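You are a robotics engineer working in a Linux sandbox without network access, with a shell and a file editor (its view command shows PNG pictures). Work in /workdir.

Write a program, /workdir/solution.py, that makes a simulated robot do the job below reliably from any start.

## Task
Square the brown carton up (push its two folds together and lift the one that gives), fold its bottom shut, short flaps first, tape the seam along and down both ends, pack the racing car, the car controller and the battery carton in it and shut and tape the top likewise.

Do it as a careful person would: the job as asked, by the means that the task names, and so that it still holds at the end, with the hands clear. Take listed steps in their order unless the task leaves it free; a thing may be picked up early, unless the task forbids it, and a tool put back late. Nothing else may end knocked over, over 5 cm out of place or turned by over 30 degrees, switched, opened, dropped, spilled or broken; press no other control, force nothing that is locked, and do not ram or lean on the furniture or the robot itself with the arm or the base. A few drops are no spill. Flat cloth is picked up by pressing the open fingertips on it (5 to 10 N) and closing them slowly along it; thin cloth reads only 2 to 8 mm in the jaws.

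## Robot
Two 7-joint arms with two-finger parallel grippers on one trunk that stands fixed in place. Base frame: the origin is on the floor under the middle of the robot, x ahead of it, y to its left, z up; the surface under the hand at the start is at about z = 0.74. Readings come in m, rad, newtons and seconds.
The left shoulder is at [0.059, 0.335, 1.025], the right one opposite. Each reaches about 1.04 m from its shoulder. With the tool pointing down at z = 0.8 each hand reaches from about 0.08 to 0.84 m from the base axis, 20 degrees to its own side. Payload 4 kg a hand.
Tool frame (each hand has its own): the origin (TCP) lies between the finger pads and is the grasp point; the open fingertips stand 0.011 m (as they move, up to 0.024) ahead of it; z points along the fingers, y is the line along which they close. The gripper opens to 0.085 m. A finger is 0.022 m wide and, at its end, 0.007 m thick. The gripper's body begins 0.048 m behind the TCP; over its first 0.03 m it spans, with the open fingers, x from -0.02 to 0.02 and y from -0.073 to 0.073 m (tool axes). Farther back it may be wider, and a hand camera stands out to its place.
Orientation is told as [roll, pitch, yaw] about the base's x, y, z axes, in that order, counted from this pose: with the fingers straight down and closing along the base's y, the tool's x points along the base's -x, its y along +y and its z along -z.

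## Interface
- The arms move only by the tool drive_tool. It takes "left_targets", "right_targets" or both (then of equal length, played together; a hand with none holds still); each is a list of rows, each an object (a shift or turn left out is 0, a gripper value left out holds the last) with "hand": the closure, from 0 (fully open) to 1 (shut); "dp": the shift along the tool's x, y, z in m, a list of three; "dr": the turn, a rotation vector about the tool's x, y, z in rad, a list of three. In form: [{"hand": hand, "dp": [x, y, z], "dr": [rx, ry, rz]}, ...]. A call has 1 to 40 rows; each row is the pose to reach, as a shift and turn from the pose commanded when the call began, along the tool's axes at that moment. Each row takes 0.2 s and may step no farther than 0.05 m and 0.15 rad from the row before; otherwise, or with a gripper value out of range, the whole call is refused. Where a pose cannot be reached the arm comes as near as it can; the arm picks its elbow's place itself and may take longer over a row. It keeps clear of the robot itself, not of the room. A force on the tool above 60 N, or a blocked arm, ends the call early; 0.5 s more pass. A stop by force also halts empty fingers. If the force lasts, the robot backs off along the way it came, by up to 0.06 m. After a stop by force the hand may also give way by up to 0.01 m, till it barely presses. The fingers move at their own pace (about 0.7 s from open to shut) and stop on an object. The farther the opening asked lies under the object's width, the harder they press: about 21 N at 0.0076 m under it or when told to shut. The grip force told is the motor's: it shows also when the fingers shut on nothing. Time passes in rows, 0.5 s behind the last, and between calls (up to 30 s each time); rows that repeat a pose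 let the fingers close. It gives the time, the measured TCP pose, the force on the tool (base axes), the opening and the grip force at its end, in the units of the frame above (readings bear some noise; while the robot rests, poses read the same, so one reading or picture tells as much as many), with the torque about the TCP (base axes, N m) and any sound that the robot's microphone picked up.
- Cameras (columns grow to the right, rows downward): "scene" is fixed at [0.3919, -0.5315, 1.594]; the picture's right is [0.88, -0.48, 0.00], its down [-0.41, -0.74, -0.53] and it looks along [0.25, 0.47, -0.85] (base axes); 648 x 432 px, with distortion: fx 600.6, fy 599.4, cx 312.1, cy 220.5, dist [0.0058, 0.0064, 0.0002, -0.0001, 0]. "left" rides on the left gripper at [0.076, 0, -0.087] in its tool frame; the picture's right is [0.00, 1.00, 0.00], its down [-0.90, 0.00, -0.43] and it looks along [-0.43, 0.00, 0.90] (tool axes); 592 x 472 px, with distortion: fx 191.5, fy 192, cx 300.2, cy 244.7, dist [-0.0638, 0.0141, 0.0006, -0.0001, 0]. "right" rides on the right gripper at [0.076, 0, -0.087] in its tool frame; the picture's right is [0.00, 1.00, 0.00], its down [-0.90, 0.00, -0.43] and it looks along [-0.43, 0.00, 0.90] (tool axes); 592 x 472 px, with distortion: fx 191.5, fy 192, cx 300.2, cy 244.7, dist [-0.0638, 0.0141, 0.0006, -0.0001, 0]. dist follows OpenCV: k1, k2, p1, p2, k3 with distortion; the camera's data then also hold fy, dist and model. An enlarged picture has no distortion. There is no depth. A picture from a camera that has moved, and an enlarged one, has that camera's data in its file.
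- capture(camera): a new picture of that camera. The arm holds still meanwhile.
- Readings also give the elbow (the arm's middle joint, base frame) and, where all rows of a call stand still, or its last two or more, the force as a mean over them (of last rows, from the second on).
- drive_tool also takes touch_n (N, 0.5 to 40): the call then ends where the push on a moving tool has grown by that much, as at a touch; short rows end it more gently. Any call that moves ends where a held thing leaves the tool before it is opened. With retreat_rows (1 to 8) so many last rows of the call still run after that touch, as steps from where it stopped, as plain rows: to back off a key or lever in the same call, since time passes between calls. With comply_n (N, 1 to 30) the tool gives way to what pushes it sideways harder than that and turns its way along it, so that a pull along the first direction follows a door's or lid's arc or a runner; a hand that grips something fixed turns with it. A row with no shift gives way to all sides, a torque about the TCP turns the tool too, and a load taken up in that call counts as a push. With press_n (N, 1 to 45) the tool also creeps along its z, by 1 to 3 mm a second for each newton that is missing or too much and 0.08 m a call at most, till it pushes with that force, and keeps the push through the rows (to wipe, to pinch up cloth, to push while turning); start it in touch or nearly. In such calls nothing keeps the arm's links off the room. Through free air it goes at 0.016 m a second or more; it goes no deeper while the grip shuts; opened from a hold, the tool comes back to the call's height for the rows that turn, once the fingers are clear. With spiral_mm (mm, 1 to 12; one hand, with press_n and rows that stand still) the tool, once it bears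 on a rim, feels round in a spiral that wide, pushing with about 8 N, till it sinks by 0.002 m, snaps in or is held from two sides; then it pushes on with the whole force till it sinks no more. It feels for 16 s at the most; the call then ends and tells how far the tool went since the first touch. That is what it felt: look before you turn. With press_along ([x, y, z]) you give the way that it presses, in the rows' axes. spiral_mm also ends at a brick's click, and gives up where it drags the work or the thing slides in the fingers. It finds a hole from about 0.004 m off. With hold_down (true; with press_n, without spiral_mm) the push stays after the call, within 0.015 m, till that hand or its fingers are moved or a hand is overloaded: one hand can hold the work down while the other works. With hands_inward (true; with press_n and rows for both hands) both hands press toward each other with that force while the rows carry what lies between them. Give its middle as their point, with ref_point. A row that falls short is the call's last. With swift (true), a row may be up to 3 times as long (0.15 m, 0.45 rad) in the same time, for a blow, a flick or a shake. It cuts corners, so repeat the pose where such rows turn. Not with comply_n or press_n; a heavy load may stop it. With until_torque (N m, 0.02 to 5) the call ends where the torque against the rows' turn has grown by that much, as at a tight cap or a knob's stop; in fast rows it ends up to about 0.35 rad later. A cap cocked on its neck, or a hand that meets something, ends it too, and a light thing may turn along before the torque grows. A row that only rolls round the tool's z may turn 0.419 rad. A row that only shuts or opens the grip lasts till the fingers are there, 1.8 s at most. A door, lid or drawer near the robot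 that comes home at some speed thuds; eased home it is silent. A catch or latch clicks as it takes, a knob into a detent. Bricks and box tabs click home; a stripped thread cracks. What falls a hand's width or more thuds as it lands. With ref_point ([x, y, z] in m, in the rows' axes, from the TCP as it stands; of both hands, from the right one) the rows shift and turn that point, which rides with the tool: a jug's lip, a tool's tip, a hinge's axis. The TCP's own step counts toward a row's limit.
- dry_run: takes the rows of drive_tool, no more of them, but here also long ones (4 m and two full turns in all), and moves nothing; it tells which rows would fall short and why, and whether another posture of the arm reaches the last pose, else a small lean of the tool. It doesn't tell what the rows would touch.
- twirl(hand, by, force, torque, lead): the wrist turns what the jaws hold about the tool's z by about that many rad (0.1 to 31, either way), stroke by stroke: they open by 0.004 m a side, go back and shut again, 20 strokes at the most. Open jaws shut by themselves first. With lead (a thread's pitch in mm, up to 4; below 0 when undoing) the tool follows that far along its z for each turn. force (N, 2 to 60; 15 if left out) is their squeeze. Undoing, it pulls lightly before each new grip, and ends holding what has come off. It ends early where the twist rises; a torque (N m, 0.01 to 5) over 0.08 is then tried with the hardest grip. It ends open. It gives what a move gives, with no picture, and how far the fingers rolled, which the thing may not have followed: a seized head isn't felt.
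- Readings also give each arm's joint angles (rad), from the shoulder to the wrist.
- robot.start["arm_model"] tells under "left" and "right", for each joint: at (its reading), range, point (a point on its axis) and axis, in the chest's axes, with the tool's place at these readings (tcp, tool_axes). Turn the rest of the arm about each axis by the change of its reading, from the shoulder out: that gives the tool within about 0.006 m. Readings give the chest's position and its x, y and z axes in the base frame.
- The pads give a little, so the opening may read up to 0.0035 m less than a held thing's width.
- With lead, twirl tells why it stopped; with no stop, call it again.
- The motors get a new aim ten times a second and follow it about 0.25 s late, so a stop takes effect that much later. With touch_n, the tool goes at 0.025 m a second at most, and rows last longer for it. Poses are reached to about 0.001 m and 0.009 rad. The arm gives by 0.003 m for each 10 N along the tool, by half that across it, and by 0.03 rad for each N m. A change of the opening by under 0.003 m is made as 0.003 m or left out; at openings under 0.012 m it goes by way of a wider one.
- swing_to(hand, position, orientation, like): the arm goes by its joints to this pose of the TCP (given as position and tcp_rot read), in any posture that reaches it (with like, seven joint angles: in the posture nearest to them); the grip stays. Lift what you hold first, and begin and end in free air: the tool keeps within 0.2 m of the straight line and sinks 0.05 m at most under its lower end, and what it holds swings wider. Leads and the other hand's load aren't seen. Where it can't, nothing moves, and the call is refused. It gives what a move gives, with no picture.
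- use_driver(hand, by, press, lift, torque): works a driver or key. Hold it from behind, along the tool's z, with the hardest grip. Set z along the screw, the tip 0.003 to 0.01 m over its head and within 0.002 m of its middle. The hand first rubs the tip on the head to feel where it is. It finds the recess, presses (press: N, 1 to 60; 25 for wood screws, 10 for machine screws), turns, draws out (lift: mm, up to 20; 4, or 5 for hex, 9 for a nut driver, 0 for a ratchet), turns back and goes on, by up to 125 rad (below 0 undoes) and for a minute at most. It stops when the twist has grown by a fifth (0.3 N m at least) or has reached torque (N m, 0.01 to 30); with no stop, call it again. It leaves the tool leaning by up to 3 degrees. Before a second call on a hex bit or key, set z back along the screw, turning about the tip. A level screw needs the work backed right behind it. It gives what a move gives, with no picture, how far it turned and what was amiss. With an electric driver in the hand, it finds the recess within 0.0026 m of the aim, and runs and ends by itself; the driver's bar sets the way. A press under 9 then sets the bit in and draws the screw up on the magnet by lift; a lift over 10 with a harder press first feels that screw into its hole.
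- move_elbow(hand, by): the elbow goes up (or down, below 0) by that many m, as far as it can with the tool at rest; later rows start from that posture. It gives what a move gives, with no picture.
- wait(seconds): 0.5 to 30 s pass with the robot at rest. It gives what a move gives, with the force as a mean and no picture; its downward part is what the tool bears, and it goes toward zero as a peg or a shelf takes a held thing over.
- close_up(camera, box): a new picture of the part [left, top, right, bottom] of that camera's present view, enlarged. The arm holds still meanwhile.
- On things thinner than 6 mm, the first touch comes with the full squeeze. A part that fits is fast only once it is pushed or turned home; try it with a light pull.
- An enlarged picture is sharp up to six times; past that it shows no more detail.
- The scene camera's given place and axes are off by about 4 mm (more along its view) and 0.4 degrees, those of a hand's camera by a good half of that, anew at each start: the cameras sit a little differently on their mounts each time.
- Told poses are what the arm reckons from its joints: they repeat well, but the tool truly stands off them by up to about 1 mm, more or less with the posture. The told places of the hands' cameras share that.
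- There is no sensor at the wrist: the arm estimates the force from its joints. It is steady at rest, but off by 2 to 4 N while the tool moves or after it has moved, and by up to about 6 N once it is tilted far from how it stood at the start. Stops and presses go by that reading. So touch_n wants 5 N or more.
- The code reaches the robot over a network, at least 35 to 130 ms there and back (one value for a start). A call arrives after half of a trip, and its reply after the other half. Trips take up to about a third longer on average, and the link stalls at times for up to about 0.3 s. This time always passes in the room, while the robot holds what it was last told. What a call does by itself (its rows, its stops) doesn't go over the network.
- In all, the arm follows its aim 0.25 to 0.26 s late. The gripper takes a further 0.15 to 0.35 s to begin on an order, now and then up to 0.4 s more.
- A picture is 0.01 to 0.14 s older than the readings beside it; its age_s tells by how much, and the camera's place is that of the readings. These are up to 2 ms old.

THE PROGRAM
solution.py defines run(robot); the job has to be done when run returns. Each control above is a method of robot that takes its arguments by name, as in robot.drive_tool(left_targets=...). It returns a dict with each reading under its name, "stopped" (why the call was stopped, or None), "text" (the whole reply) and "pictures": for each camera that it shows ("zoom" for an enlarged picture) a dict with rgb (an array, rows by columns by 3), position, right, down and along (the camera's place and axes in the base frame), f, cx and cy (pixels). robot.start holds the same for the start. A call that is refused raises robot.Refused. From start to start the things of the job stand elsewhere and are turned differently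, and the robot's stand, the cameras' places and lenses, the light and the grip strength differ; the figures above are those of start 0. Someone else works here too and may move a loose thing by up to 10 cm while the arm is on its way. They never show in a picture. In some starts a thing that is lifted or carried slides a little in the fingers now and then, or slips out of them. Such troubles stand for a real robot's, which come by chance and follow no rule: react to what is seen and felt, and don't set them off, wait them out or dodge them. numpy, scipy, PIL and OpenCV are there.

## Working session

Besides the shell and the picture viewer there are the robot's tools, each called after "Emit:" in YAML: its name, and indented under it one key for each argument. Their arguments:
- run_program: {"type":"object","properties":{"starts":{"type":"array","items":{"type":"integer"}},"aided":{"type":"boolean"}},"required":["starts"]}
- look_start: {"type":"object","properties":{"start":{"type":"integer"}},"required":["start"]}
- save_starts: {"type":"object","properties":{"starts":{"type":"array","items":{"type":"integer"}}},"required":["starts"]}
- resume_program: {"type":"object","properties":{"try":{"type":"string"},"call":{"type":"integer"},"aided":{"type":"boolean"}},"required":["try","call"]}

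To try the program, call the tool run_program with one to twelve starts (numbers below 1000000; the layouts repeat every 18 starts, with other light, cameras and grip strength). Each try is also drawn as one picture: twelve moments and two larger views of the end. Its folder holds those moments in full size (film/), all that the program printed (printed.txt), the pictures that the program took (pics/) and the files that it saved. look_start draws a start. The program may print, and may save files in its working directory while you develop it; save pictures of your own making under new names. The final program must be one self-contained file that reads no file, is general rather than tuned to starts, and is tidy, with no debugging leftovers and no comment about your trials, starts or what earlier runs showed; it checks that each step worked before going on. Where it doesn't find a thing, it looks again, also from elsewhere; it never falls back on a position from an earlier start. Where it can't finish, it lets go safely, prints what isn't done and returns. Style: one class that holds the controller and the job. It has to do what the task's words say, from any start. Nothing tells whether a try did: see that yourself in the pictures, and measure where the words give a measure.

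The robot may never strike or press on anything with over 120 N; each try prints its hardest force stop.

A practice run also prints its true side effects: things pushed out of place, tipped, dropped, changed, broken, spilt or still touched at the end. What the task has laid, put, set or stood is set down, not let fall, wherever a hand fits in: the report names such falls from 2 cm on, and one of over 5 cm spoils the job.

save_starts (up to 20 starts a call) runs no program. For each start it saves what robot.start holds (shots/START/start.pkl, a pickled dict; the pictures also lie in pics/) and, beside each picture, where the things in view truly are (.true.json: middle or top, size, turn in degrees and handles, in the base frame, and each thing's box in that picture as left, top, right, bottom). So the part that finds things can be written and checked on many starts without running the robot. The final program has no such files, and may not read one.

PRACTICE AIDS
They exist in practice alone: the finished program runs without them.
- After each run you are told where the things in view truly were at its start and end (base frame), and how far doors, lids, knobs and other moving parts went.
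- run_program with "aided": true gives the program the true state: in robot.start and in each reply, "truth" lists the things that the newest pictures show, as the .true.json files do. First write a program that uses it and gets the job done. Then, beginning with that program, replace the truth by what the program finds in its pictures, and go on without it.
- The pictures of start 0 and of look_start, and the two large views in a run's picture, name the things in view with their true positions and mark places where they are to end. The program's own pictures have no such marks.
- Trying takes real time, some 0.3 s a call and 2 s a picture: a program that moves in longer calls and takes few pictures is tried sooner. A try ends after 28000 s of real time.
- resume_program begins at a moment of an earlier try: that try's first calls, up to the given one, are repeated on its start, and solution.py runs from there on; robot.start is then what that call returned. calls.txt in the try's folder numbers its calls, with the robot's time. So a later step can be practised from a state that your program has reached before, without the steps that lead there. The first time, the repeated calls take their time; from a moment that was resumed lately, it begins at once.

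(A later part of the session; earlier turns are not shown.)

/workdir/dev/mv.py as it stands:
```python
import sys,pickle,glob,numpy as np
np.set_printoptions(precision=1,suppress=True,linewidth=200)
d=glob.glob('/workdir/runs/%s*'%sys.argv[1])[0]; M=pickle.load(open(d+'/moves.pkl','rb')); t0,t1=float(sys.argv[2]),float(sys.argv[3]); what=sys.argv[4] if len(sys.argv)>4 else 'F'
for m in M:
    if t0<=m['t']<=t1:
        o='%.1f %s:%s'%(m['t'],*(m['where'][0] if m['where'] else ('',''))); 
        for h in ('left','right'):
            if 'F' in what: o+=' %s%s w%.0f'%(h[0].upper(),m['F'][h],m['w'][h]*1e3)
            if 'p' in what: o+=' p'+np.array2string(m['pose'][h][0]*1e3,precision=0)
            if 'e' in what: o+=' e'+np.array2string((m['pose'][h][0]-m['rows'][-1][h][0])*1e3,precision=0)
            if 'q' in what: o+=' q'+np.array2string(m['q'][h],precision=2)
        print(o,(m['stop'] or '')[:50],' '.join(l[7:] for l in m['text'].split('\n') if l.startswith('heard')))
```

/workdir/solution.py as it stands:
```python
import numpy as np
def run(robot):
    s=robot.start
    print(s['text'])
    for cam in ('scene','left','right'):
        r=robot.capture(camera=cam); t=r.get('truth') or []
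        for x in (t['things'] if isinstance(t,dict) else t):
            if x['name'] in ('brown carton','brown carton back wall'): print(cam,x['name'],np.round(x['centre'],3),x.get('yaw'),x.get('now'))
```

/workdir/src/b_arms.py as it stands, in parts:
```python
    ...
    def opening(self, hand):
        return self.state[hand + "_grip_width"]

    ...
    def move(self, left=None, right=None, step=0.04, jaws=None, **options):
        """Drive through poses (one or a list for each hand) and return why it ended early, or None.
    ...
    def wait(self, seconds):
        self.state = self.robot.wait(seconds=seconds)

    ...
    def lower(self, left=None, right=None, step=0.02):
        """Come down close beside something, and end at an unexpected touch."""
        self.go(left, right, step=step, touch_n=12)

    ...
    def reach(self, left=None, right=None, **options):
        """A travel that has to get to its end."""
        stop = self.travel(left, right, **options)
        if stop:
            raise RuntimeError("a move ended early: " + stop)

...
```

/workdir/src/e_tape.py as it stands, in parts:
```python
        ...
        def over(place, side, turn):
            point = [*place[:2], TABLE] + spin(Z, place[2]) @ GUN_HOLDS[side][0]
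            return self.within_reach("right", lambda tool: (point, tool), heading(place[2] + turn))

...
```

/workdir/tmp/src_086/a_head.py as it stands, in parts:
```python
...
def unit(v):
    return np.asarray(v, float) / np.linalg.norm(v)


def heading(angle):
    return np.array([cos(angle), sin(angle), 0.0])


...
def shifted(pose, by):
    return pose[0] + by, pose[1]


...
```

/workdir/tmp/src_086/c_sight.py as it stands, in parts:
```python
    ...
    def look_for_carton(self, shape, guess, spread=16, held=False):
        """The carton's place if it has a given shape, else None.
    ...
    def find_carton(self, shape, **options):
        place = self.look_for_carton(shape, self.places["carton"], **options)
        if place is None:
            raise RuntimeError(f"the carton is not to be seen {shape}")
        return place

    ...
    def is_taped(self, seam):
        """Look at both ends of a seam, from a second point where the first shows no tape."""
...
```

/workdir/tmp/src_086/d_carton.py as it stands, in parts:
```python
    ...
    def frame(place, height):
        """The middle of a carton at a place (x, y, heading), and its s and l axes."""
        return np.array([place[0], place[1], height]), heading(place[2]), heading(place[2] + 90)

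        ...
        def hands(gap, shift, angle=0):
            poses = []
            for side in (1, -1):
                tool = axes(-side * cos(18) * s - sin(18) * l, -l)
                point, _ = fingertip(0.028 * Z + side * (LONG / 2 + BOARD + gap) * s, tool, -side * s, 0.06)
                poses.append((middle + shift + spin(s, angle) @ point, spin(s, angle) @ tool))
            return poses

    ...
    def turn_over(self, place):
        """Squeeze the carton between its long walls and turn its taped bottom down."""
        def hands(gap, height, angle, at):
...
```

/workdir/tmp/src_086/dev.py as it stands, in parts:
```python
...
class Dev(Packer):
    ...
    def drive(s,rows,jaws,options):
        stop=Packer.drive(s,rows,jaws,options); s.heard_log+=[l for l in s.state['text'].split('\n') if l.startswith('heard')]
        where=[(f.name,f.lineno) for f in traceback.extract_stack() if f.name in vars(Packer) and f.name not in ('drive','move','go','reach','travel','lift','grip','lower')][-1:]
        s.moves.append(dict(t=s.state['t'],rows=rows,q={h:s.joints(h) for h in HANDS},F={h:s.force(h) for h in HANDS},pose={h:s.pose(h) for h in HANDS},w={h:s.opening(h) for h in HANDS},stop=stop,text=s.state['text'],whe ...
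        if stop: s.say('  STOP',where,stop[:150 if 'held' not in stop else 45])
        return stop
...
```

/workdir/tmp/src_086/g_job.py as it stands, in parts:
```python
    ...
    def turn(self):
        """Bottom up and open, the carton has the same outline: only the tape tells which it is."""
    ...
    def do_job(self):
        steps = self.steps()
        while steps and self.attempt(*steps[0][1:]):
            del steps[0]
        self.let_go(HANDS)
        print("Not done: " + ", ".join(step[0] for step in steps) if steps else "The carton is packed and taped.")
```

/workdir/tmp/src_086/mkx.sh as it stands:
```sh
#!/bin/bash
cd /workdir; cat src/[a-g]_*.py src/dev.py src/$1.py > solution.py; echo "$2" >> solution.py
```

```bash
cd /workdir; python3 - <<'EOF'
import sys; sys.path.insert(0,'dev'); from sub import sub
sub('a_head',('''    "open": (ON_BOTTOM''','''    "on end": (TABLE + LONG + BOARD, (DEEP + FLAP + BOARD / 2, SHORT + BOARD)),
    "open": (ON_BOTTOM'''))
sub('b_arms',('''step=0.04, jaws=None, **options):''','''step=0.04, jaws=None, squeezing=False, **options):'''),
('''        so a loss is judged by the opening.
''','''        so a loss is judged by the opening, unless the hands are squeezing something between them.
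'''),
('''                if "held thing" not in stop:''','''                if squeezing or "held thing" not in stop:'''),
('''    @staticmethod
    def sweep(''','''    def carry(self, *pairs, step=0.04):
        """Take what is squeezed between the hands through pairs of their poses."""
        self.go(*map(list, zip(*pairs)), step=step, squeezing=True)

    @staticmethod
    def sweep('''))
sub('d_carton',('''        self.go(*hands(-0.012, 0.09 * Z), step=0.02)
        ways = [hands(-0.012, 0.09 * Z + share * (there - 0.048 * Z), 90 * share) for share in np.linspace(0, 1, 19)]
        self.go(*map(list, zip(*ways)))
        self.go(*hands(-0.012, there + 0.001 * Z, 90), step=0.008)
''','''        self.carry(hands(-0.012, 0.09 * Z), step=0.02)
        self.carry(*[hands(-0.012, 0.09 * Z + share * (there - 0.048 * Z), 90 * share) for share in np.linspace(0, 1, 19)])
        self.carry(hands(-0.012, there + 0.001 * Z, 90), step=0.008)
'''),
('''    def turn_over(self, place):
        """Squeeze the carton between its long walls and turn its taped bottom down."""
''','''    def turn_over(self, place, height, turned):
        """Squeeze the carton between its long walls and turn its taped bottom down by what is left of half a turn."""
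'''),
('''        self.reach(*hands(0.08, ON_FLAPS + 0.12, 0, place), jaws={"left": 0.06, "right": 0.06})
        self.lower(*hands(0.03, ON_FLAPS, 0, place))
        self.go(*hands(-0.012, ON_FLAPS, 0, place), step=0.007)
''','''        self.reach(*hands(0.08, height + 0.12, turned, place), jaws={"left": 0.06, "right": 0.06})
        self.lower(*hands(0.03, height, turned, place))
        self.go(*hands(-0.012, height, turned, place), step=0.007)
'''),
('''        self.go(*hands(-0.012, high, 0, place), step=0.02)
        ways = [hands(-0.012, high, 180 * share, place + share * (WORK_PLACE - place)) for share in np.linspace(0, 1, 31)]
        self.go(*map(list, zip(*ways)))
''','''        self.carry(hands(-0.012, high, turned, place), step=0.02)
        self.carry(*map(partial(hands, -0.012, high), np.linspace(turned, 180, 31), np.linspace(place, WORK_PLACE, 31)))
'''),
('''        self.go(*hands(-0.012, ON_BOTTOM + 0.02, 180, WORK_PLACE), step=0.025)
        self.go(*hands(-0.012, ON_BOTTOM - 0.001, 180, WORK_PLACE), step=0.006)
''','''        self.carry(hands(-0.012, ON_BOTTOM + 0.02, 180, WORK_PLACE), step=0.025)
        self.carry(hands(-0.012, ON_BOTTOM - 0.001, 180, WORK_PLACE), step=0.006)
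'''),
('''        self.go(*hands(0.10, ON_BOTTOM + 0.2, 180, WORK_PLACE))
''','''        self.go(*hands(0.10, ON_BOTTOM + 0.2, 180, WORK_PLACE))
        self.places["carton"] = WORK_PLACE
'''))
sub('g_job',('''        """Bottom up and open, the carton has the same outline: only the tape tells which it is."""
        place = self.find_carton("bottom up")
        if not self.turn_begun or self.is_taped(self.frame(place, SHAPES["bottom up"][0])):
            self.turn_begun = True
            self.turn_over(place)
            self.places["carton"] = WORK_PLACE
''','''        """Turn the carton over. One that has slipped may lie on its end, with its flaps away from the robot.

        Bottom up and open, it has the same outline: only the tape tells which it is.
        """
        place = self.look_for_carton("bottom up", self.places["carton"])
        if place is None:
            place = self.find_carton("on end")
            self.turn_over((*(place[:2] - FLAP / 2 * heading(place[2])[:2]), place[2]), TABLE + 0.16, 90)
        elif not self.turn_begun or self.is_taped(self.frame(place, SHAPES["bottom up"][0])):
            self.turn_begun = True
            self.turn_over(place, ON_FLAPS, 0)
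'''))
EOF
sed -i "s/'lift','grip','lower')/'lift','grip','lower','carry')/" src/dev.py
cat > src/x5.py <<'EOF'
class Drop(Dev):
    """Lets the carton go once, part of the way round."""
    dropped=False
    def carry(s,*pairs,step=0.04):
        if len(pairs)>10 and not s.dropped:
            s.dropped=True; k=round(DROP*(len(pairs)-1)); Dev.carry(s,*pairs[:k+1])
            u=unit(s.goal['left'][0]-s.goal['right'][0]); s.move(shifted(s.goal['left'],0.014*u),shifted(s.goal['right'],-0.014*u)); s.wait(0.5)
            raise RuntimeError('dropped on purpose')
        Dev.carry(s,*pairs,step=step)
Dev0=Dev
def run(robot):
    s=Drop(robot)
    try:
        for k,v in SET.items(): setattr(s,k,v)
        s.do_job(); print('t%.0f'%s.state['t'])
    finally:
        pickle.dump(s.log,open('log.pkl','wb')); pickle.dump(s.moves,open('moves.pkl','wb'))
EOF
grep -n "STEP" runs/087_start97/dev.txt; python3 dev/rs.py 087_start97 423 5 7 '' x5 'DROP=0.45'
```

```text
1:t0 STEP clear_goods
29:t102 STEP open_carton
36:t169 STEP stand_carton
41:t203 STEP fold
49:t275 STEP tape
59:t303 STEP tape
88:t421 STEP turn
94:t472 STEP fill
124:t604 STEP fold
130:t656 STEP tape
call (192, 421.2) {'racing car':(0.375,0.49,0,),'car controller':(0.375,0.4,0,),'battery carton':(0.375,0.31,0,),'tape gun':(0.6169,-0.5782,8.4596,'plate',),'carton':(0.497,-0.1424,19.5038,)} ['racing car', 'car controller', 'battery carton']
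```

Emit:
resume_program:
  try: "087_start97"
  call: 192
  aided: true

```text
start 97: the program ran to its end; ended at 674 s after 122 calls; force stops 0; side effects: none; picture: runs/091_start97/film.png
truly, at the start (base frame, m): racing car middle [0.557, 0.139, 0.758], turned 8.0 degrees; brown carton inside top [0.525, -0.042, 0.828], turned -139.0 degrees; car controller middle [0.733, 0.003, 0.756], turned 105.0 degrees; battery carton middle [0.844, 0.135, 0.766], turned 151.0 degrees; brown carton back wall middle [0.426, -0.187, 0.752], turned to 178.0 degrees (shut 90.0, open 0.0); brown carton right wall middle [0.399, -0.21, 0.745], turned to 2.0 degrees (shut 90.0, open 0.0); brown carton back bottom flap middle [0.364, -0.116, 0.752], turned to 0.0 degrees (shut 90.0, open 0.0); brown carton back top flap middle [0.487, -0.258, 0.752], turned to 0.0 degrees (shut 90.0, open 0.0); brown carton right bottom flap middle [0.34, -0.142, 0.745], turned to -0.0 degrees (shut 90.0, open 0.0); brown carton right top flap middle [0.458, -0.278, 0.745], turned to -0.0 degrees (shut 90.0, open 0.0); brown carton front bottom flap middle [0.493, -0.005, 0.742], turned to 0.0 degrees (shut 90.0, open 0.0); brown carton left wall middle [0.581, -0.052, 0.749], turned to 2.0 degrees (shut 90.0, open 0.0); brown carton left bottom flap middle [0.522, 0.015, 0.749], turned to 0.0 degrees (shut 90.0, open 0.0); brown carton front top flap middle [0.616, -0.146, 0.742], turned to 0.0 degrees (shut 90.0, open 0.0); brown carton left top flap middle [0.64, -0.12, 0.749], turned to 0.0 degrees (shut 90.0, open 0.0); spoiler middle [0.665, 0.255, 0.771], turned -90.0 degrees
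truly, at the end (base frame, m): brown carton middle [0.506, -0.047, 0.792], turned 20.0 degrees; battery carton middle [0.455, -0.154, 0.774], turned -70.0 degrees; brown carton front top flap middle [0.505, -0.046, 0.886], turned to -1.1 degrees (shut 90.0, open 0.0); spoiler middle [0.665, 0.255, 0.771], turned -90.0 degrees; brown carton back top flap middle [0.564, -0.209, 0.886], turned to 1.3 degrees (shut 90.0, open 0.0); lamp bar middle [0.62, 0.328, 0.76], turned -90.0 degrees; brown carton left top flap middle [0.42, -0.17, 0.882], turned to -0.4 degrees (shut 90.0, open 0.0); red tape gun middle [0.685, -0.569, 0.769], turned 9.0 degrees; brown carton back wall middle [0.564, -0.21, 0.792], turned to 90.1 degrees (shut 90.0, open 0.0); brown carton right top flap middle [0.649, -0.087, 0.882], turned to 1.2 degrees (shut 90.0, open 0.0); brown carton left wall middle [0.42, -0.17, 0.792], turned to 89.9 degrees (shut 90.0, open 0.0); truck body middle [0.793, 0.335, 0.784], turned -90.0 degrees
truly, parts that move: brown carton back wall turns from 90 (shut) to 0 (open) degrees: 178 at the start, 46.5 to 178 on the way, 90.1 at the end; brown carton right wall turns from 90 (shut) to 0 (open) degrees: 2 at the start, 2 to 133.5 on the way, 89.9 at the end; brown carton back bottom flap turns from 90 (shut) to 0 (open) degrees: 0 at the start, -1.4 to 90.3 on the way, 90 at the end; brown carton back top flap turns from 90 (shut) to 0 (open) degrees: 0 at the start, -1.1 to 2.5 on the way, 1.3 at the end; brown carton right bottom flap turns from 90 (shut) to 0 (open) degrees: -0 at the start, -0 to 91.3 on the way, 89.8 at the end; brown carton right top flap turns from 90 (shut) to 0 (open) degrees: -0 at the start, -0 to 1.9 on the way, 1.2 at the end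; brown carton front bottom flap turns from 90 (shut) to 0 (open) degrees: 0 at the start, -1.5 to 90.3 on the way, 90.1 at the end; brown carton left wall turns from 90 (shut) to 0 (open) degrees: 2 at the start, 2 to 133.5 on the way, 89.9 at the end
t454 Trouble: dropped on purpose
The carton is packed and taped.
t674
```

```bash
cd /workdir; head -24 runs/091_start97/dev.txt | cut -c1-200; python3 dev/mv.py 091_start97 440 540 Fq | grep -v look_for | cut -c1-210; ls runs/091_start97/pics | grep png | head -20
```

```text
t421 STEP turn
t428 see #0 bottom up 0.497 -0.142 20 True err [-1.5  0.8  0.2] sc 1.49 [10. 12. 12. 12.] 0.9 wall 90 z 0.876 
t446    squeeze L [-11.3  21.4   2.5] R [  8.3 -21.5  -1.2] w 62.1 62.1 
t452   STOP [('turn_over', 1022)] stopped in row 1 (left hand): the held thing 
t454 TROUBLE dropped on purpose [('turn', 1499), ('turn_over', 1022)]
t463 STEP turn
t468 see #2 bottom up 0.594 -0.228 18 False err [ 95.5 -87.8  87.8] sc 0.68 [1. 3. 5. 6.] 0.3 wall 90 z 0.864 
t469 see #3 bottom up 0.594 -0.229 19 False err [ 96.  -89.   88.1] sc 0.67 [1. 3. 4. 6.] 0.0 wall 90 z 0.864 
t475 see #4 bottom up 0.590 0.104 25 False err [ 91.5 244.  -85.7] sc 0.80 [0. 3. 6. 7.] 0.0 wall 90 z 0.864 
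t481 see #5 bottom up 0.474 0.058 19 False err [-24.3 198.9  88.5] sc 0.74 [ 0.  0.  2. 12.] -0.0 wall 90 z 0.864 
t488 see #6 bottom up 0.435 0.044 19 False err [-63.1 184.4  88.3] sc 0.77 [ 0.  1.  5. 12.] -0.8 wall 90 z 0.864 
t495 see #7 on end 0.538 -0.124 20 True err [39.5 16.3 89.9] sc 1.50 [12. 12. 12. 12.] -0.2 wall 90 z 0.864 
t508    squeeze L [-11.6  23.    1.5] R [  8.3 -22.3  -1.5] w 61.5 62.1 
t517    squeeze L [-4.6 18.4 -1.5] R [  5.5 -19.9  -3.2] w 60.9 62.4 
t523   STOP [('turn_over', 1026)] stopped in row 4 (left hand): the held thing 
t538 see #8 open 0.533 -0.126 20 True err [-1.8  2.6  0.1] sc 1.48 [12. 12. 12. 12.] 0.2 wall 90 z 0.792 
t538 STEP fill
t539 see #9 open 0.534 -0.127 20 True err [-1.2  1.4  0. ] sc 1.48 [12. 12. 12. 12.] 0.1 wall 90 z 0.792 
t540    packed [np.float64(0.0), np.float64(0.0), np.float64(0.0)] L [ 0.5 -1.6 -3. ] R [-0.3  0.7 -0.4] w 59.7 0.0 
t543    packed [np.float64(0.0), np.float64(0.0), np.float64(0.0)] L [ 1.9  0.4 -2.5] R [ 1.1  0.1 -1.7] w 60.0 0.0 
t552 see #12 racing car 0.376 0.489 0 err [-2.7  1.2  0.4] mis 1.2 
t554    hover [-0.1] L [ 0.5  1.9 -1.6] R [ 1.   0.5 -1.2] w 84.3 0.0 
t554 hover #13 racing car True err [-2.7  1.2  0.4]
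t560    took L [ 1.3 -0.4  3. ] R [ 0.9  0.6 -1.2] w 54.4 0.0 
443.0 turn_over:1018 L[0.2 1.3 1.5] w60 q[ 0.17  0.79 -0.1   2.33 -2.16  1.07  0.01] R[-1.   1.5 -3.2] w60 q[-0.53  1.15 -0.41  1.16 -0.53  1.6  -0.83]  
445.5 turn_over:1019 L[-11.3  21.4   2.5] w62 q[ 0.23  0.79 -0.12  2.26 -2.21  1.01 -0.04] R[  8.3 -21.5  -1.2] w62 q[-0.51  1.11 -0.41  1.26 -0.55  1.52 -0.81]  
446.9 turn_over:1021 L[-10.2  19.4  -4.2] w62 q[ 0.2   0.58 -0.16  2.24 -2.1   0.88 -0.26] R[  7.2 -20.4  -3.9] w62 q[-0.52  1.   -0.43  1.25 -0.58  1.59 -0.9 ]  
450.5 turn_over:1022 L[-9.3 24.3 -0.9] w62 q[ 0.45  0.99  0.22  2.32 -2.28  1.8   1.46] R[  7.9 -24.3  -5.2] w62 q[-0.73  1.38 -0.86  1.21 -0.47  1.58  0.45]  
452.4 turn_over:1022 L[-0.9 -0.7 -1. ] w59 q[ 0.42  0.99  0.19  2.33 -2.26  1.79  1.49] R[ 0.6  0.2 -5.3] w60 q[-0.73  1.39 -0.87  1.19 -0.47  1.61  0.45] stopped in row 1 (left hand): the held thing left  
453.2 turn_over:1022 L[-1.1 -0.1 -1.7] w59 q[ 0.42  0.99  0.19  2.33 -2.25  1.8   1.5 ] R[ 0.4  0.3 -4.3] w60 q[-0.73  1.39 -0.87  1.19 -0.47  1.61  0.45]  
455.9 let_go:1529 L[-0.3 -1.6 -1.2] w79 q[ 0.42  0.99  0.19  2.33 -2.25  1.79  1.5 ] R[ 0.4  0.9 -5. ] w80 q[-0.73  1.39 -0.87  1.2  -0.47  1.6   0.45]  
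457.3 let_go:1530 L[ 0.3 -1.5 -1.5] w79 q[ 0.27  1.    0.1   2.38 -2.15  1.76  1.62] R[ 0.8  0.7 -3.7] w80 q[-0.74  1.4  -0.85  1.11 -0.46  1.68  0.43]  
459.5 let_go:1531 L[-0.6 -3.3  0.1] w79 q[ 0.28  0.53  0.12  2.39 -2.13  1.5   1.25] R[-0.3  2.  -2.9] w80 q[-0.76  1.2  -0.93  1.12 -0.59  1.74  0.25]  
463.1 retire:414 L[ 1.8  0.4 -1.4] w79 q[ 0.43  0.25  0.28  1.54 -0.07  1.37  0.38] R[-0.8  0.9 -0.8] w80 q[-0.82  0.35 -0.67  1.4   0.21  1.46  0.16]  
499.9 turn_over:1017 L[-0.3 -0.6 -0.3] w60 q[ 0.08  0.75  0.09  2.46 -1.94  1.65  1.61] R[ 0.   2.3 -4.4] w60 q[-0.72  1.39 -0.98  0.85 -0.44  1.91  0.31]  
505.7 turn_over:1018 L[-0.3 -1.9  0.3] w60 q[ 0.19  1.15  0.01  2.3  -2.09  1.73  1.83] R[ 0.8  1.7 -4.8] w60 q[-0.69  1.53 -0.91  0.99 -0.35  1.73  0.52]  
508.5 turn_over:1019 L[-11.6  23.    1.5] w62 q[ 0.24  1.13 -0.03  2.25 -2.18  1.68  1.78] R[  8.3 -22.3  -1.5] w62 q[-0.71  1.51 -0.94  1.1  -0.34  1.63  0.52]  
510.4 turn_over:1021 L[-8.6 21.3 -2.9] w62 q[ 0.23  1.   -0.04  2.29 -2.18  1.62  1.71] R[  9.1 -21.   -5. ] w62 q[-0.72  1.44 -0.96  1.14 -0.38  1.62  0.48]  
517.2 turn_over:1022 L[-4.6 18.4 -1.5] w61 q[ 0.57  0.6   0.35  2.25 -2.06  1.14  2.72] R[  5.5 -19.9  -3.2] w62 q[-0.81  1.35 -1.33  1.24  0.12  1.45  1.68]  
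519.5 turn_over:1024 L[-6.6 19.  -1. ] w61 q[ 0.58  1.    0.34  2.24 -2.25  1.4   3.  ] R[  4.3 -19.7  -2.2] w62 q[-0.79  1.55 -1.24  1.23  0.26  1.35  1.81]  
520.9 turn_over:1025 L[-5.4 19.1  7.6] w62 q[ 0.66  1.09  0.45  2.22 -2.29  1.53  2.96] R[  5.  -20.5  -2.7] w62 q[-0.79  1.58 -1.23  1.22  0.27  1.34  1.84]  
522.6 turn_over:1026 L[ 1.1 -2.2 -1.3] w60 q[ 0.68  1.13  0.53  2.24 -2.26  1.62  2.94] R[-0.7  0.6 -3.2] w60 q[-0.78  1.59 -1.22  1.18  0.27  1.39  1.85] stopped in row 4 (left hand): the held thing left  
524.8 turn_over:1026 L[ 0.7 -2.7 -0.4] w60 q[ 0.65  1.13  0.55  2.28 -2.21  1.66  2.98] R[-0.5  1.  -3.5] w60 q[-0.78  1.59 -1.22  1.13  0.27  1.44  1.87]  
527.4 turn_over:1027 L[ 0.3 -1.  -1.7] w60 q[ 0.66  0.48  0.86  2.38 -1.7   1.43  2.63] R[ 0.6  2.  -3.7] w60 q[-0.77  1.33 -1.31  0.85  0.09  1.81  1.72]  
531.5 retire:414 L[ 1.  -2.2 -0.6] w60 q[ 1.08  0.42  1.28  1.56 -0.41  1.46  0.75] R[ 0.2 -0.3 -2.2] w60 q[-0.87  0.36 -0.75  1.41  0.25  1.47  0.12]  
232_right.png
235_right.png
246_scene.png
252_right.png
254_right.png
256_right.png
259_right.png
261_right.png
263_right.png
280_right.png
282_right.png
284_right.png
286_right.png
290_left.png
293_left.png
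307_right.png
309_right.png
311_right.png
314_left.png
317_left.png
```

View /workdir/runs/091_start97/film.png

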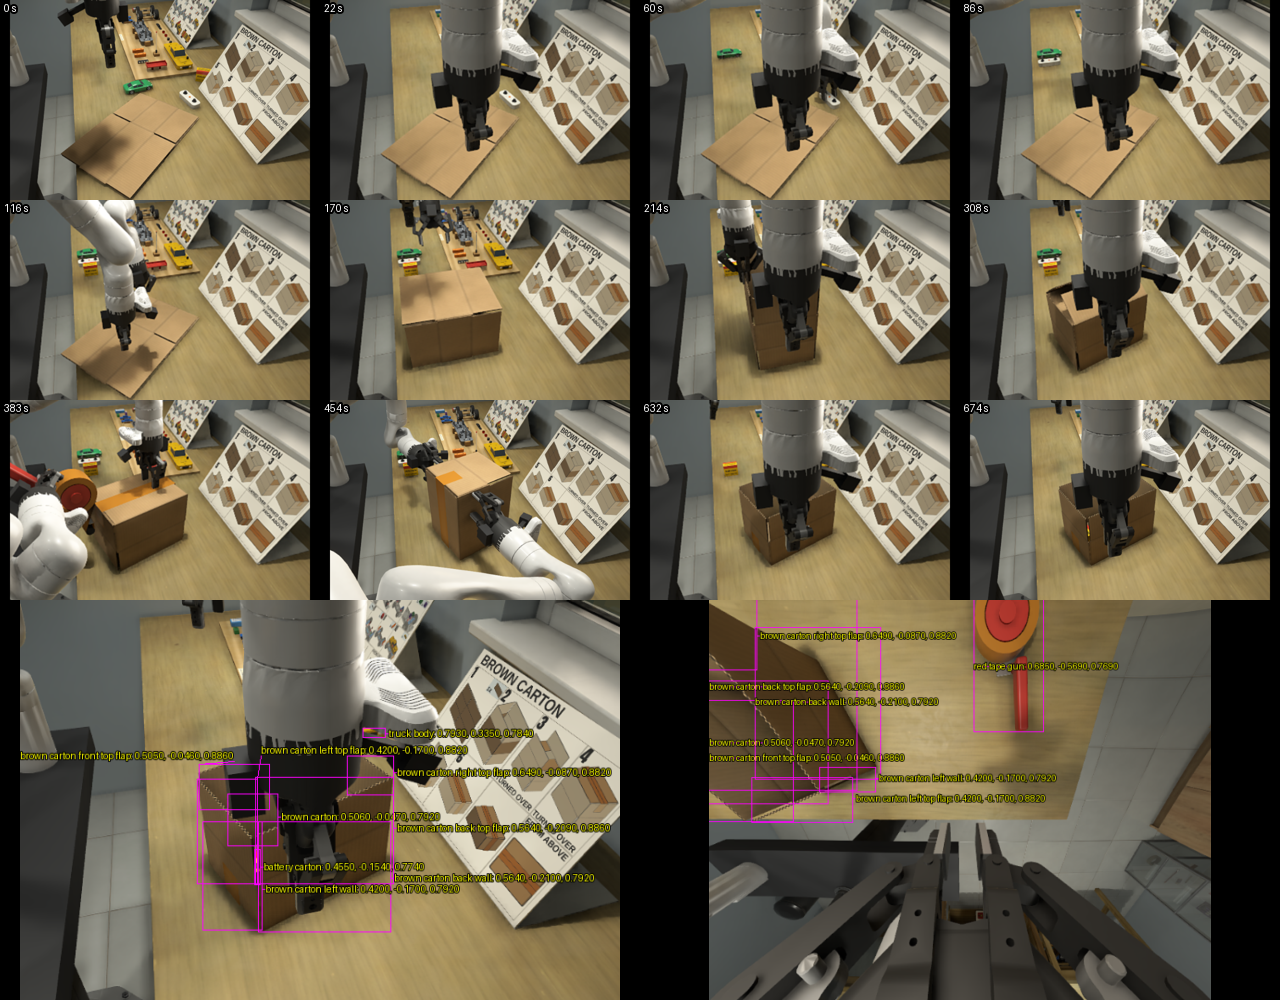

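```bash
cd /workdir; ls; ls src; wc -l src/*.py; cat src/mk.sh; cat src/final.py; ls tries 2>/dev/null | tail -5
```

```text
__pycache__
dev
pics
runs
shots
solution.py
src
src_054
start0
tmp
a_head.py
b_arms.py
c_look.py
c_sight.py
d_carton.py
dev.py
e_tape.py
f_goods.py
fake.py
final.py
g_job.py
mk.sh
mkx.sh
set8.txt
x1.py
x2.py
x3.env
x3.py
x4.py
x5.py
   185 src/a_head.py
   256 src/b_arms.py
   330 src/c_look.py
   118 src/c_sight.py
   214 src/d_carton.py
    70 src/dev.py
   204 src/e_tape.py
   101 src/f_goods.py
    46 src/fake.py
    11 src/final.py
   158 src/g_job.py
    28 src/x1.py
    51 src/x2.py
    33 src/x3.py
    15 src/x4.py
    17 src/x5.py
  1837 total
#!/bin/bash
# mk.sh FIRST LAST 'SET dict'  -> dev build
cd /workdir; cat src/[a-g]_*.py src/dev.py > solution.py; echo "FIRST,LAST,SET=${1:-0},${2:-99},${3:-dict()}" >> solution.py
#!/usr/bin/env python3
"""Build the final solution.py from the parts, without development notes."""
import glob, re, ast
text = "".join(open(f).read() for f in sorted(glob.glob('/workdir/src/[a-g]_*.py')))
drop = re.compile(r'^\s*(self\.note\(|self\.(misfit|score|support|scale|slit|taped)(, self\.\w+)* = )')
text = "".join(l for l in text.splitlines(True) if not drop.match(l))
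text += '\n\ndef run(robot):\n    Packer(robot).do_job()\n'
ast.parse(text)
assert 'note(' not in text
open('/workdir/solution.py', 'w').write(text)
print(len(text.splitlines()), 'lines; longest', max(map(len, text.splitlines())))
```

```bash
cd /workdir; python3 src/final.py; cp solution.py tmp/solution_092.py; sed -n 1,450p solution.py
```

```text
1535 lines; longest 128
"""Make up a carton, pack it and tape it shut with a two-armed robot.

Lengths are in metres and angles in degrees. A pose is (position, axes). The carton's own
axes are s (along the seam, away from the robot), l (to the left of that) and z (up).
"""
import math
import re
from functools import partial
from itertools import permutations, product

import cv2
import numpy as np
from scipy.optimize import least_squares
from scipy.spatial.transform import Rotation

X, Y, Z = np.eye(3)
HANDS = ("left", "right")
TABLE = 0.74

# Gripper and arm
JAWS = 0.0853                   # full opening
FINGER = (0.011, 0.007)         # half width and thickness of a fingertip
WRIST = 0.3095                  # from the TCP back to the wrist
REACH = 0.70                    # from shoulder to wrist, with some to spare
ELBOW_ROOM = 0.36               # with the wrist nearer to the shoulder's axis, the arm turns over
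HAND_ROOM = 0.22                # from one hand to the other
EASY_JOINTS = [0.0, 0.3, 0.0, 1.5, 0.0, 1.4, 0.0]
CAMERA = np.array([0.076, 0.0, -0.087])

# Carton, from crease to crease
LONG, SHORT, DEEP, FLAP, BOARD = 0.24, 0.17, 0.101, 0.085, 0.0035
END = (LONG + BOARD) / 2                        # from its middle to the outside of an end wall
ON_FLAPS = TABLE + FLAP + DEEP / 2 + 0.0005     # height of the walls' middle, standing on open flaps
ON_BOTTOM = TABLE + DEEP / 2 + 0.002            # ... and on the taped bottom

# Its shapes on the way: the height of its top edges, and their length and width
SHAPES = {
    "flat": (TABLE + 0.009, (LONG + SHORT + 0.003, DEEP + 2 * FLAP)),
    "lying": (TABLE + SHORT + BOARD, (LONG + BOARD, DEEP + 2 * FLAP)),
    "standing": (ON_FLAPS + DEEP / 2 + FLAP - 0.002, (LONG + BOARD, SHORT + BOARD)),
    "bottom up": (ON_FLAPS + (DEEP + BOARD) / 2, (LONG + BOARD, SHORT + BOARD)),
    "on end": (TABLE + LONG + BOARD, (DEEP + FLAP + BOARD / 2, SHORT + BOARD)),
    "open": (ON_BOTTOM + DEEP / 2 + FLAP - 0.002, (LONG + BOARD, SHORT + BOARD)),
    "shut": (ON_BOTTOM + (DEEP + BOARD) / 2, (LONG + BOARD, SHORT + BOARD)),
}

# Where both arms can do the work: x, y and the heading of the carton's length
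FLAT_PLACE = (0.47, -0.20, 90.0)
WORK_PLACE = (0.50, -0.14, 19.0)
PARKING = [(0.375, 0.49), (0.375, 0.40), (0.375, 0.31)]
GUN_STAND = (0.63, -0.53, 10.0)
GUN_REFUGE = (0.56, -0.53, 35.0)
GUN_TIPPING = (0.54, -0.47, 0.0)

# The stretch of y in which each hand takes things, and the points that it looks at when it searches
SIDES = {"left": (-0.3, 0.8), "right": (-0.8, 0.1)}
LOOKOUTS = {
    "left": [(0.76, 0.08), (0.52, 0.08), (0.38, 0.40), (0.30, 0.05), (0.62, 0.35), (0.55, -0.22)],
    "right": [(0.60, -0.52), (0.42, -0.50), (0.76, -0.50), (0.72, -0.25), (0.70, 0.0), (0.36, -0.15)],
}

# Goods: length, width and height, how well their outline has to fit, and their place (s, l) in the carton
GOODS = {
    "racing car": dict(size=(0.122, 0.055, 0.036), fit=0.005, slot=(0.038, 0.004)),
    "car controller": dict(size=(0.104, 0.038, 0.032), fit=0.0035, slot=(-0.028, 0.010)),
    "battery carton": dict(size=(0.060, 0.032, 0.053), fit=0.003, slot=(-0.082, 0.0)),
}

# Tape gun, lying on its side plate: x from handle to head, z up, origin in its middle
GUN_GRIP = np.array([-0.040, -0.0175, -0.003])
GUN_HEEL = np.array([0.1415, -0.062, -0.029])
GUN_ROLLER = np.array([0.1415, -0.050, 0.0])
GUN_HUB = np.array([0.037, 0.0095, 0.024])
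CIRCLE = [(math.cos(k / 10), math.sin(k / 10)) for k in range(63)]
HUB_BODY = GUN_HUB + [(0.0365 * a, 0.0365 * b, 0) for a, b in CIRCLE]
HANDLE_BODY = np.array([(x, 0.011 * a - 0.0175, 0.0165 * b) for a, b in CIRCLE[::4] for x in (-0.150, -0.024)])
HANDLE_END = np.array([-0.152, -0.0175, 0.0])
GUN_HEIGHT, HANDLE_WIDTH = 0.029, 0.022
ROLLER_RADIUS = 0.012
GUN_HOLDS = {                   # by what it lies on: where to lift it from above, and its width there
    "plate": ((-0.040, -0.0175, 0.026), HANDLE_WIDTH),
    "hub": ((-0.058, -0.0175, 0.026), HANDLE_WIDTH),
    "edge": ((0.022, -0.0205, 0.075), 0.058),
}
GUN_SLANT = 16.0                # the pads hold more twist when they lie aslant on the handle


def sin(angle):
    return math.sin(math.radians(angle))


def cos(angle):
    return math.cos(math.radians(angle))


def wrap(angle, period=360.0):
    return (angle + period / 2) % period - period / 2


def unit(v):
    return np.asarray(v, float) / np.linalg.norm(v)


def heading(angle):
    return np.array([cos(angle), sin(angle), 0.0])


def bearing(v):
    return math.degrees(math.atan2(v[1], v[0]))


def spin(axis, angle):
    return Rotation.from_rotvec(np.asarray(axis, float) * math.radians(angle)).as_matrix()


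def axes(z, x):
    """Tool axes with the fingers along z and the camera on the side of x."""
    z = unit(z)
    x = unit(x - z * (x @ z))
    return np.column_stack([x, np.cross(z, x), z])


def leaning(toward, angle, camera):
    """Tool axes with the fingers down and the wrist leaning toward a level direction."""
    return axes(-cos(angle) * Z - sin(angle) * toward, camera)


def shifted(pose, by):
    return pose[0] + by, pose[1]


def good_body(size, boxy):
    """Corner points of a box, or of a rounded thing, with the given length, width and height."""
    corners = np.array(list(product((-0.5, 0.5), (-0.5, 0.5), (0, 1)))) * size
    return corners if boxy else np.vstack([corners * share for share in ((1, 0.6, 0.55), (0.85, 1, 0.6), (0.45, 0.6, 1))])


def gun_in_hand(slip):
    """The gun's origin and axes in the tool's frame, once its handle has slid and turned by slip."""
    turn = (np.diag([1.0, -1.0, -1.0]) @ spin(Y, GUN_SLANT + slip[2])).T
    return -turn @ (GUN_GRIP - [slip[0], 0, slip[1]]), turn


def tip_length(opening):
    """How far the fingertips stand ahead of the TCP."""
    return 0.0242 - 0.057 * (1 - math.sqrt(1 - ((opening / 2 - 0.0045) / 0.057) ** 2))


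def fingertip(point, tool, push, opening=0.0, finger=0):
    """The pose in which a fingertip touches a point of a surface that it pushes along push.

    With finger = +1 or -1 only the finger on that side of the tool's y axis counts.
    """
    side = np.clip(6 * push @ tool, -1, 1)
    if finger:
        across = finger * (opening + FINGER[1]) / 2 + side[1] * FINGER[1] / 2
    else:
        across = side[1] * (opening / 2 + FINGER[1])
    return point - tool @ np.array([side[0] * FINGER[0], across, tip_length(opening)]), tool


class Packer:
    """The controller of both arms and the job that they do."""

    def __init__(self, robot):
        self.robot = robot
        self.state = robot.start
        self.aim = {hand: self.pose(hand) for hand in HANDS}     # what the robot was last told
        self.goal = dict(self.aim)                               # what the job wants held
        self.sounds = []
        self.arms = {hand: self.arm_model(hand) for hand in HANDS}
        self.mounts = {hand: np.zeros(6) for hand in HANDS}      # each camera's shift and turn on its mount
        self.table_tints = {}
        self.loads = {}                                          # by hand: name and width of what it carries
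        self.places = {}                                         # by name: where a thing was last seen or put
        self.leeway = 0.0                                        # on the fit of the goods, once a search has failed
        self.trail = []                                          # the left hand's poses since it took a thing
        self.misses = 0                                          # failed grasps in a row
        self.parked = []
        self.flaps_bent = False                                  # folding has begun, but has not been finished
        self.turn_begun = False
        self.tape_laid = False                                   # a strip is laid, but not looked at yet
        self.gun_home = None
        self.gun_seat = None                                     # how the gun looked in the hand when taken
        self.gun_slip = np.zeros(3)

    # ------------------------------------------------------------------ readings and arm model

    def pose(self, hand):
        turn = Rotation.from_euler("xyz", self.state[hand + "_tcp_rot"]).as_matrix()
        return np.array(self.state[hand + "_position"]), turn @ np.diag([-1.0, 1.0, -1.0])

    def force(self, hand):
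        return np.array(self.state[hand + "_wrist_force"])

    def moment(self, hand):
        return np.array(self.state[hand + "_moment"])

    def opening(self, hand):
        return self.state[hand + "_grip_width"]

    def joints(self, hand):
        return np.array(self.state[hand + "_joint angles"])

    def arm_model(self, hand):
        model = self.state["arm_model"][hand]
        chest, turn = np.array(self.state["chest position"]), np.array(self.state["chest axes"]).T
        axis = np.array([turn @ unit(a) for a in model["axis"]])
        tool = Rotation.from_matrix(turn @ np.array(model["tool_axes"]).T).as_matrix()
        return dict(at=np.array(model["at"]), range=np.array(model["range"]), axis=axis, tool=tool,
                    point=np.array(model["point"]) @ turn.T + chest, tcp=turn @ model["tcp"] + chest)

    def forward(self, hand, joints):
        """The tool's pose, and a point on each joint's axis with its direction."""
        arm = self.arms[hand]
        turns = Rotation.from_rotvec(arm["axis"] * (joints - arm["at"])[:, None]).as_matrix()
        turn, shift, points, directions = np.eye(3), np.zeros(3), [], []
        for point, axis, own in zip(arm["point"], arm["axis"], turns):
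            points.append(turn @ point + shift)
            directions.append(turn @ axis)
            shift = shift + turn @ (point - own @ point)
            turn = turn @ own
        return turn @ arm["tcp"] + shift, turn @ arm["tool"], np.array(points), np.array(directions)

    def inverse(self, hand, pose, joints):
        """Joint angles near the given ones for a pose, and by how much they miss it."""
        low, high = (self.arms[hand]["range"] + [0.04, -0.04]).T
        for count in range(30):
            position, tool, points, directions = self.forward(hand, joints)
            pull = -0.3 * (count < 2) * np.eye(7)[2] * joints   # keeps the elbow up
            error = np.r_[pose[0] - position, 0.3 * Rotation.from_matrix(pose[1] @ tool.T).as_rotvec()]
            miss = np.linalg.norm(error)
            if miss < 3e-4:
                break
            jacobian = np.vstack([np.cross(directions, position - points).T, 0.3 * directions.T])
            for _ in range(2):
                damped = jacobian @ jacobian.T + (1e-4 + 0.02 * miss ** 2) * np.eye(6)
                change = pull + jacobian.T @ np.linalg.solve(damped, error - jacobian @ pull)
                jacobian[:, ((joints <= low) & (change < 0)) | ((joints >= high) & (change > 0))] = 0
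            joints = np.clip(joints + change * 0.5 / max(0.5, np.abs(change).max()), low, high)
        return joints, miss

    def shortfall(self, hand, poses, joints=None):
        """The worst miss along a row of poses, and the joint angles at its end."""
        joints, worst = self.joints(hand) if joints is None else joints, 0.0
        for pose in poses:
            joints, miss = self.inverse(hand, pose, joints)
            worst = max(worst, miss)
        return worst, joints

    def wrist(self, hand, pose):
        """The way from the shoulder to the wrist."""
        return pose[0] - WRIST * pose[1][:, 2] - self.arms[hand]["point"][1]

    def within_reach(self, hand, place, camera, least=0.0):
        """The pose place(tool axes) with the wrist leaning to or from its shoulder as far as the arm needs."""
        toward = unit((self.arms[hand]["point"][1] - place(axes(-Z, camera))[0]) * [1, 1, 0])
        for angle in sorted(range(-30, 46, 3), key=lambda angle: abs(angle - least)):
            pose = place(leaning(toward, angle, camera))
            wrist = self.wrist(hand, pose)
            if np.linalg.norm(wrist) < REACH and np.linalg.norm(wrist[:2]) > ELBOW_ROOM:
                break
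        return pose

    def raised(self, hand, pose, by):
        """A pose higher up, with the wrist leaning to its shoulder if the arm needs that."""
        axis = unit(np.cross(Z, self.arms[hand]["point"][1] - pose[0]))
        for angle in range(0, 46, 3):
            above = pose[0] + by * Z, spin(axis, angle) @ pose[1]
            if np.linalg.norm(self.wrist(hand, above)) < REACH + 0.02:
                break
        return above

    # ------------------------------------------------------------------ moving

    @staticmethod
    def between(start, end, share):
        turn = Rotation.from_matrix(start[1].T @ end[1]).as_rotvec()
        return start[0] + share * (end[0] - start[0]), start[1] @ Rotation.from_rotvec(share * turn).as_matrix()

    @staticmethod
    def rows_needed(start, end, step, turn=0.135):
        angle = Rotation.from_matrix(start[1].T @ end[1]).magnitude()
        return max(1, math.ceil(np.linalg.norm(end[0] - start[0]) / step), math.ceil(angle / turn))

    def move(self, left=None, right=None, step=0.04, jaws=None, squeezing=False, **options):
        """Drive through poses (one or a list for each hand) and return why it ended early, or None.

        jaws gives openings by hand. A hand without poses keeps its goal, and with it its push.
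        The robot also reports a held thing gone when open fingers leave what they pressed on,
        so a loss is judged by the opening, unless the hands are squeezing something between them.
        """
        paths = {hand: path if isinstance(path, list) else [self.goal[hand] if path is None else path]
                 for hand, path in zip(HANDS, (left, right))}
        ways = [{hand: path[min(i, len(path) - 1)] for hand, path in paths.items()}
                for i in range(max(map(len, paths.values())))]
        while ways:
            rows, last = [], self.aim
            for way in ways:
                count = max(self.rows_needed(last[hand], way[hand], step) for hand in HANDS)
                rows += [{hand: self.between(last[hand], way[hand], (k + 1) / count) for hand in HANDS}
                         for k in range(count)]
                last = way
            stop = self.drive(rows[:40], jaws or {}, options)
            done = 40
            for hand, (name, width) in list(self.loads.items()):
                if self.opening(hand) < 0.6 * width:
                    del self.loads[hand]
                    self.places[name] = (*self.pose(hand)[0][:2], 0)
                    stop = f"the {name} slipped out of the fingers"
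            if stop:
                if squeezing or "held thing" not in stop:
                    self.goal = dict(self.aim)
                    return stop
                done = min(int(re.search(r"row (\d+)", stop).group(1)), len(rows) - 1)
            ways = rows[done:]
        self.goal = dict(self.aim)
        self.trail.append(self.goal["left"])
        return None

    def drive(self, rows, jaws, options):
        targets = {}
        for hand in HANDS:
            position, tool = self.aim[hand]
            grip = {"hand": float(np.clip(1 - jaws[hand] / JAWS, 0, 1))} if hand in jaws else {}
            own = [dict(grip, dp=(tool.T @ (row[hand][0] - position)).round(6).tolist(),
                        dr=Rotation.from_matrix(tool.T @ row[hand][1]).as_rotvec().round(6).tolist())
                   for row in rows]
            if grip or any(any(row["dp"] + row["dr"]) for row in own):
                targets[hand + "_targets"] = own
        if not targets:
            return None
        self.state = self.robot.drive_tool(**targets, **options)
        lines = self.state["text"].split("\n")
        self.sounds += [line for line in lines if line.startswith("heard")]
        stop = self.state["stopped"] or next((line for line in lines if "out of reach" in line), None)
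        self.aim = {hand: self.pose(hand) for hand in HANDS} if stop else rows[-1]
        return stop

    def go(self, left=None, right=None, **options):
        """A move that has to get to its end."""
        stop = self.move(left, right, **options)
        if stop:
            raise RuntimeError("a move ended early: " + stop)

    def wait(self, seconds):
        self.state = self.robot.wait(seconds=seconds)

    def grip(self, hand, opening):
        self.go(jaws={hand: opening})

    def lift(self, hand, by, **options):
        self.go(**{hand: shifted(self.goal[hand], by * Z)}, **options)

    def lower(self, left=None, right=None, step=0.02):
        """Come down close beside something, and end at an unexpected touch."""
        self.go(left, right, step=step, touch_n=12)

    def squeeze(self, across, least):
        """Make sure that the carton pushes the hands apart."""
        if (self.force("left") - self.force("right")) @ across < 2 * least:
            raise RuntimeError("the carton is not between the hands")

    def carry(self, *pairs, step=0.04):
        """Take what is squeezed between the hands through pairs of their poses."""
        self.go(*map(list, zip(*pairs)), step=step, squeezing=True)

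    @staticmethod
    def sweep(start, end, count=None, long_way=False):
        """Poses that swing the fingers the shortest way and roll about them the short or long way."""
        axis = np.cross(start[1][:, 2], end[1][:, 2])
        swing = math.degrees(math.atan2(np.linalg.norm(axis), start[1][:, 2] @ end[1][:, 2]))
        axis = axis / max(np.linalg.norm(axis), 1e-9)
        roll = bearing(((spin(axis, swing) @ start[1]).T @ end[1])[:, 0])
        roll -= math.copysign(360, roll) * long_way
        count = count or 1 + int(max(np.linalg.norm(end[0] - start[0]) / 0.039, math.hypot(swing, roll) / 7.5))
        return [(start[0] + share * (end[0] - start[0]), spin(axis, swing * share) @ start[1] @ spin(Z, roll * share))
                for share in np.arange(1, count + 1) / count]

    def route(self, hand, end, start=None, joints=None):
        """Cost, roll direction and last joint angles of the better way to a pose."""
        start, choices = start or self.goal[hand], []
        for long_way in (False, True):
            count = len(self.sweep(start, end, None, long_way)) // 4 + 1
            miss, last = self.shortfall(hand, self.sweep(start, end, count, long_way), joints)
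            choices.append((100 * max(miss - 0.001, 0) + max(abs(last[6]) - 2.7, 0) + 0.02 * long_way, long_way, last))
            if choices[0][0] < 0.02:
                break
        return min(choices, key=lambda choice: choice[0])

    def travel(self, left=None, right=None, **options):
        """Go through free air, rolling each wrist the way that its joint allows."""
        ends = {hand: end for hand, end in zip(HANDS, (left, right)) if end is not None}
        long_way = {hand: self.route(hand, end)[1] for hand, end in ends.items()}
        count = max(len(self.sweep(self.goal[hand], end, None, long_way[hand])) for hand, end in ends.items())
        return self.move(**{hand: self.sweep(self.goal[hand], end, count, long_way[hand])
                            for hand, end in ends.items()}, **options)

    def reach(self, left=None, right=None, **options):
        """A travel that has to get to its end."""
        stop = self.travel(left, right, **options)
        if stop:
            raise RuntimeError("a move ended early: " + stop)

    def aside(self, hand):
        """The pose in which a hand waits clear of the work."""
        if hand == "left":
            return np.array([0.46, 0.24, 1.06]), axes(-Z, heading(330))
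        return np.array([0.46, -0.48, 1.08]), axes(-Z, heading(0))

    def retire(self, *hands):
        """Take hands aside and bring their arms back to an easy posture."""
        self.reach(**{hand: self.aside(hand) for hand in hands})
        for hand in hands:
            if abs(self.joints(hand)[0]) > 1.5 or self.joints(hand)[5] < 0:
                self.unwind(hand)
            elif abs(self.joints(hand)[0]) > 0.9:
                self.raise_elbow(hand)

    def raise_elbow(self, hand):
        self.state = self.robot.move_elbow(hand=hand, by=0.1)

    def unwind(self, hand):
        """Swing back an arm whose shoulder or wrist has turned over, to a higher point if need be."""
        for rise in (0, 0.03, 0.06, 0.09):
            try:
                self.state = self.robot.swing_to(hand=hand, position=(self.pose(hand)[0] + rise * Z).tolist(),
                                                 orientation=self.state[hand + "_tcp_rot"], like=EASY_JOINTS)
            except self.robot.Refused:
                continue
            self.aim[hand] = self.goal[hand] = self.pose(hand)
            return

    def withdraw(self, hand):
        self.lift(hand, max(1.03 - self.goal[hand][0][2], 0))
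        self.retire(hand)

    def view(self, hand, point, distance, camera):
        """The pose from which a hand's camera sees a point straight along the fingers."""
        return self.within_reach(hand, lambda tool: (point - tool @ (CAMERA + distance * Z), tool), camera)

    # ------------------------------------------------------------------ pictures

    def picture(self, hand):
        return self.developed(hand, self.robot.capture(camera=hand)["pictures"][hand])

    def developed(self, hand, raw):
        """A hand's picture with the part that is clear of the fingers, and with its tints.

        The tints are the logarithms of red over green, of green over blue and of the brightness,
```

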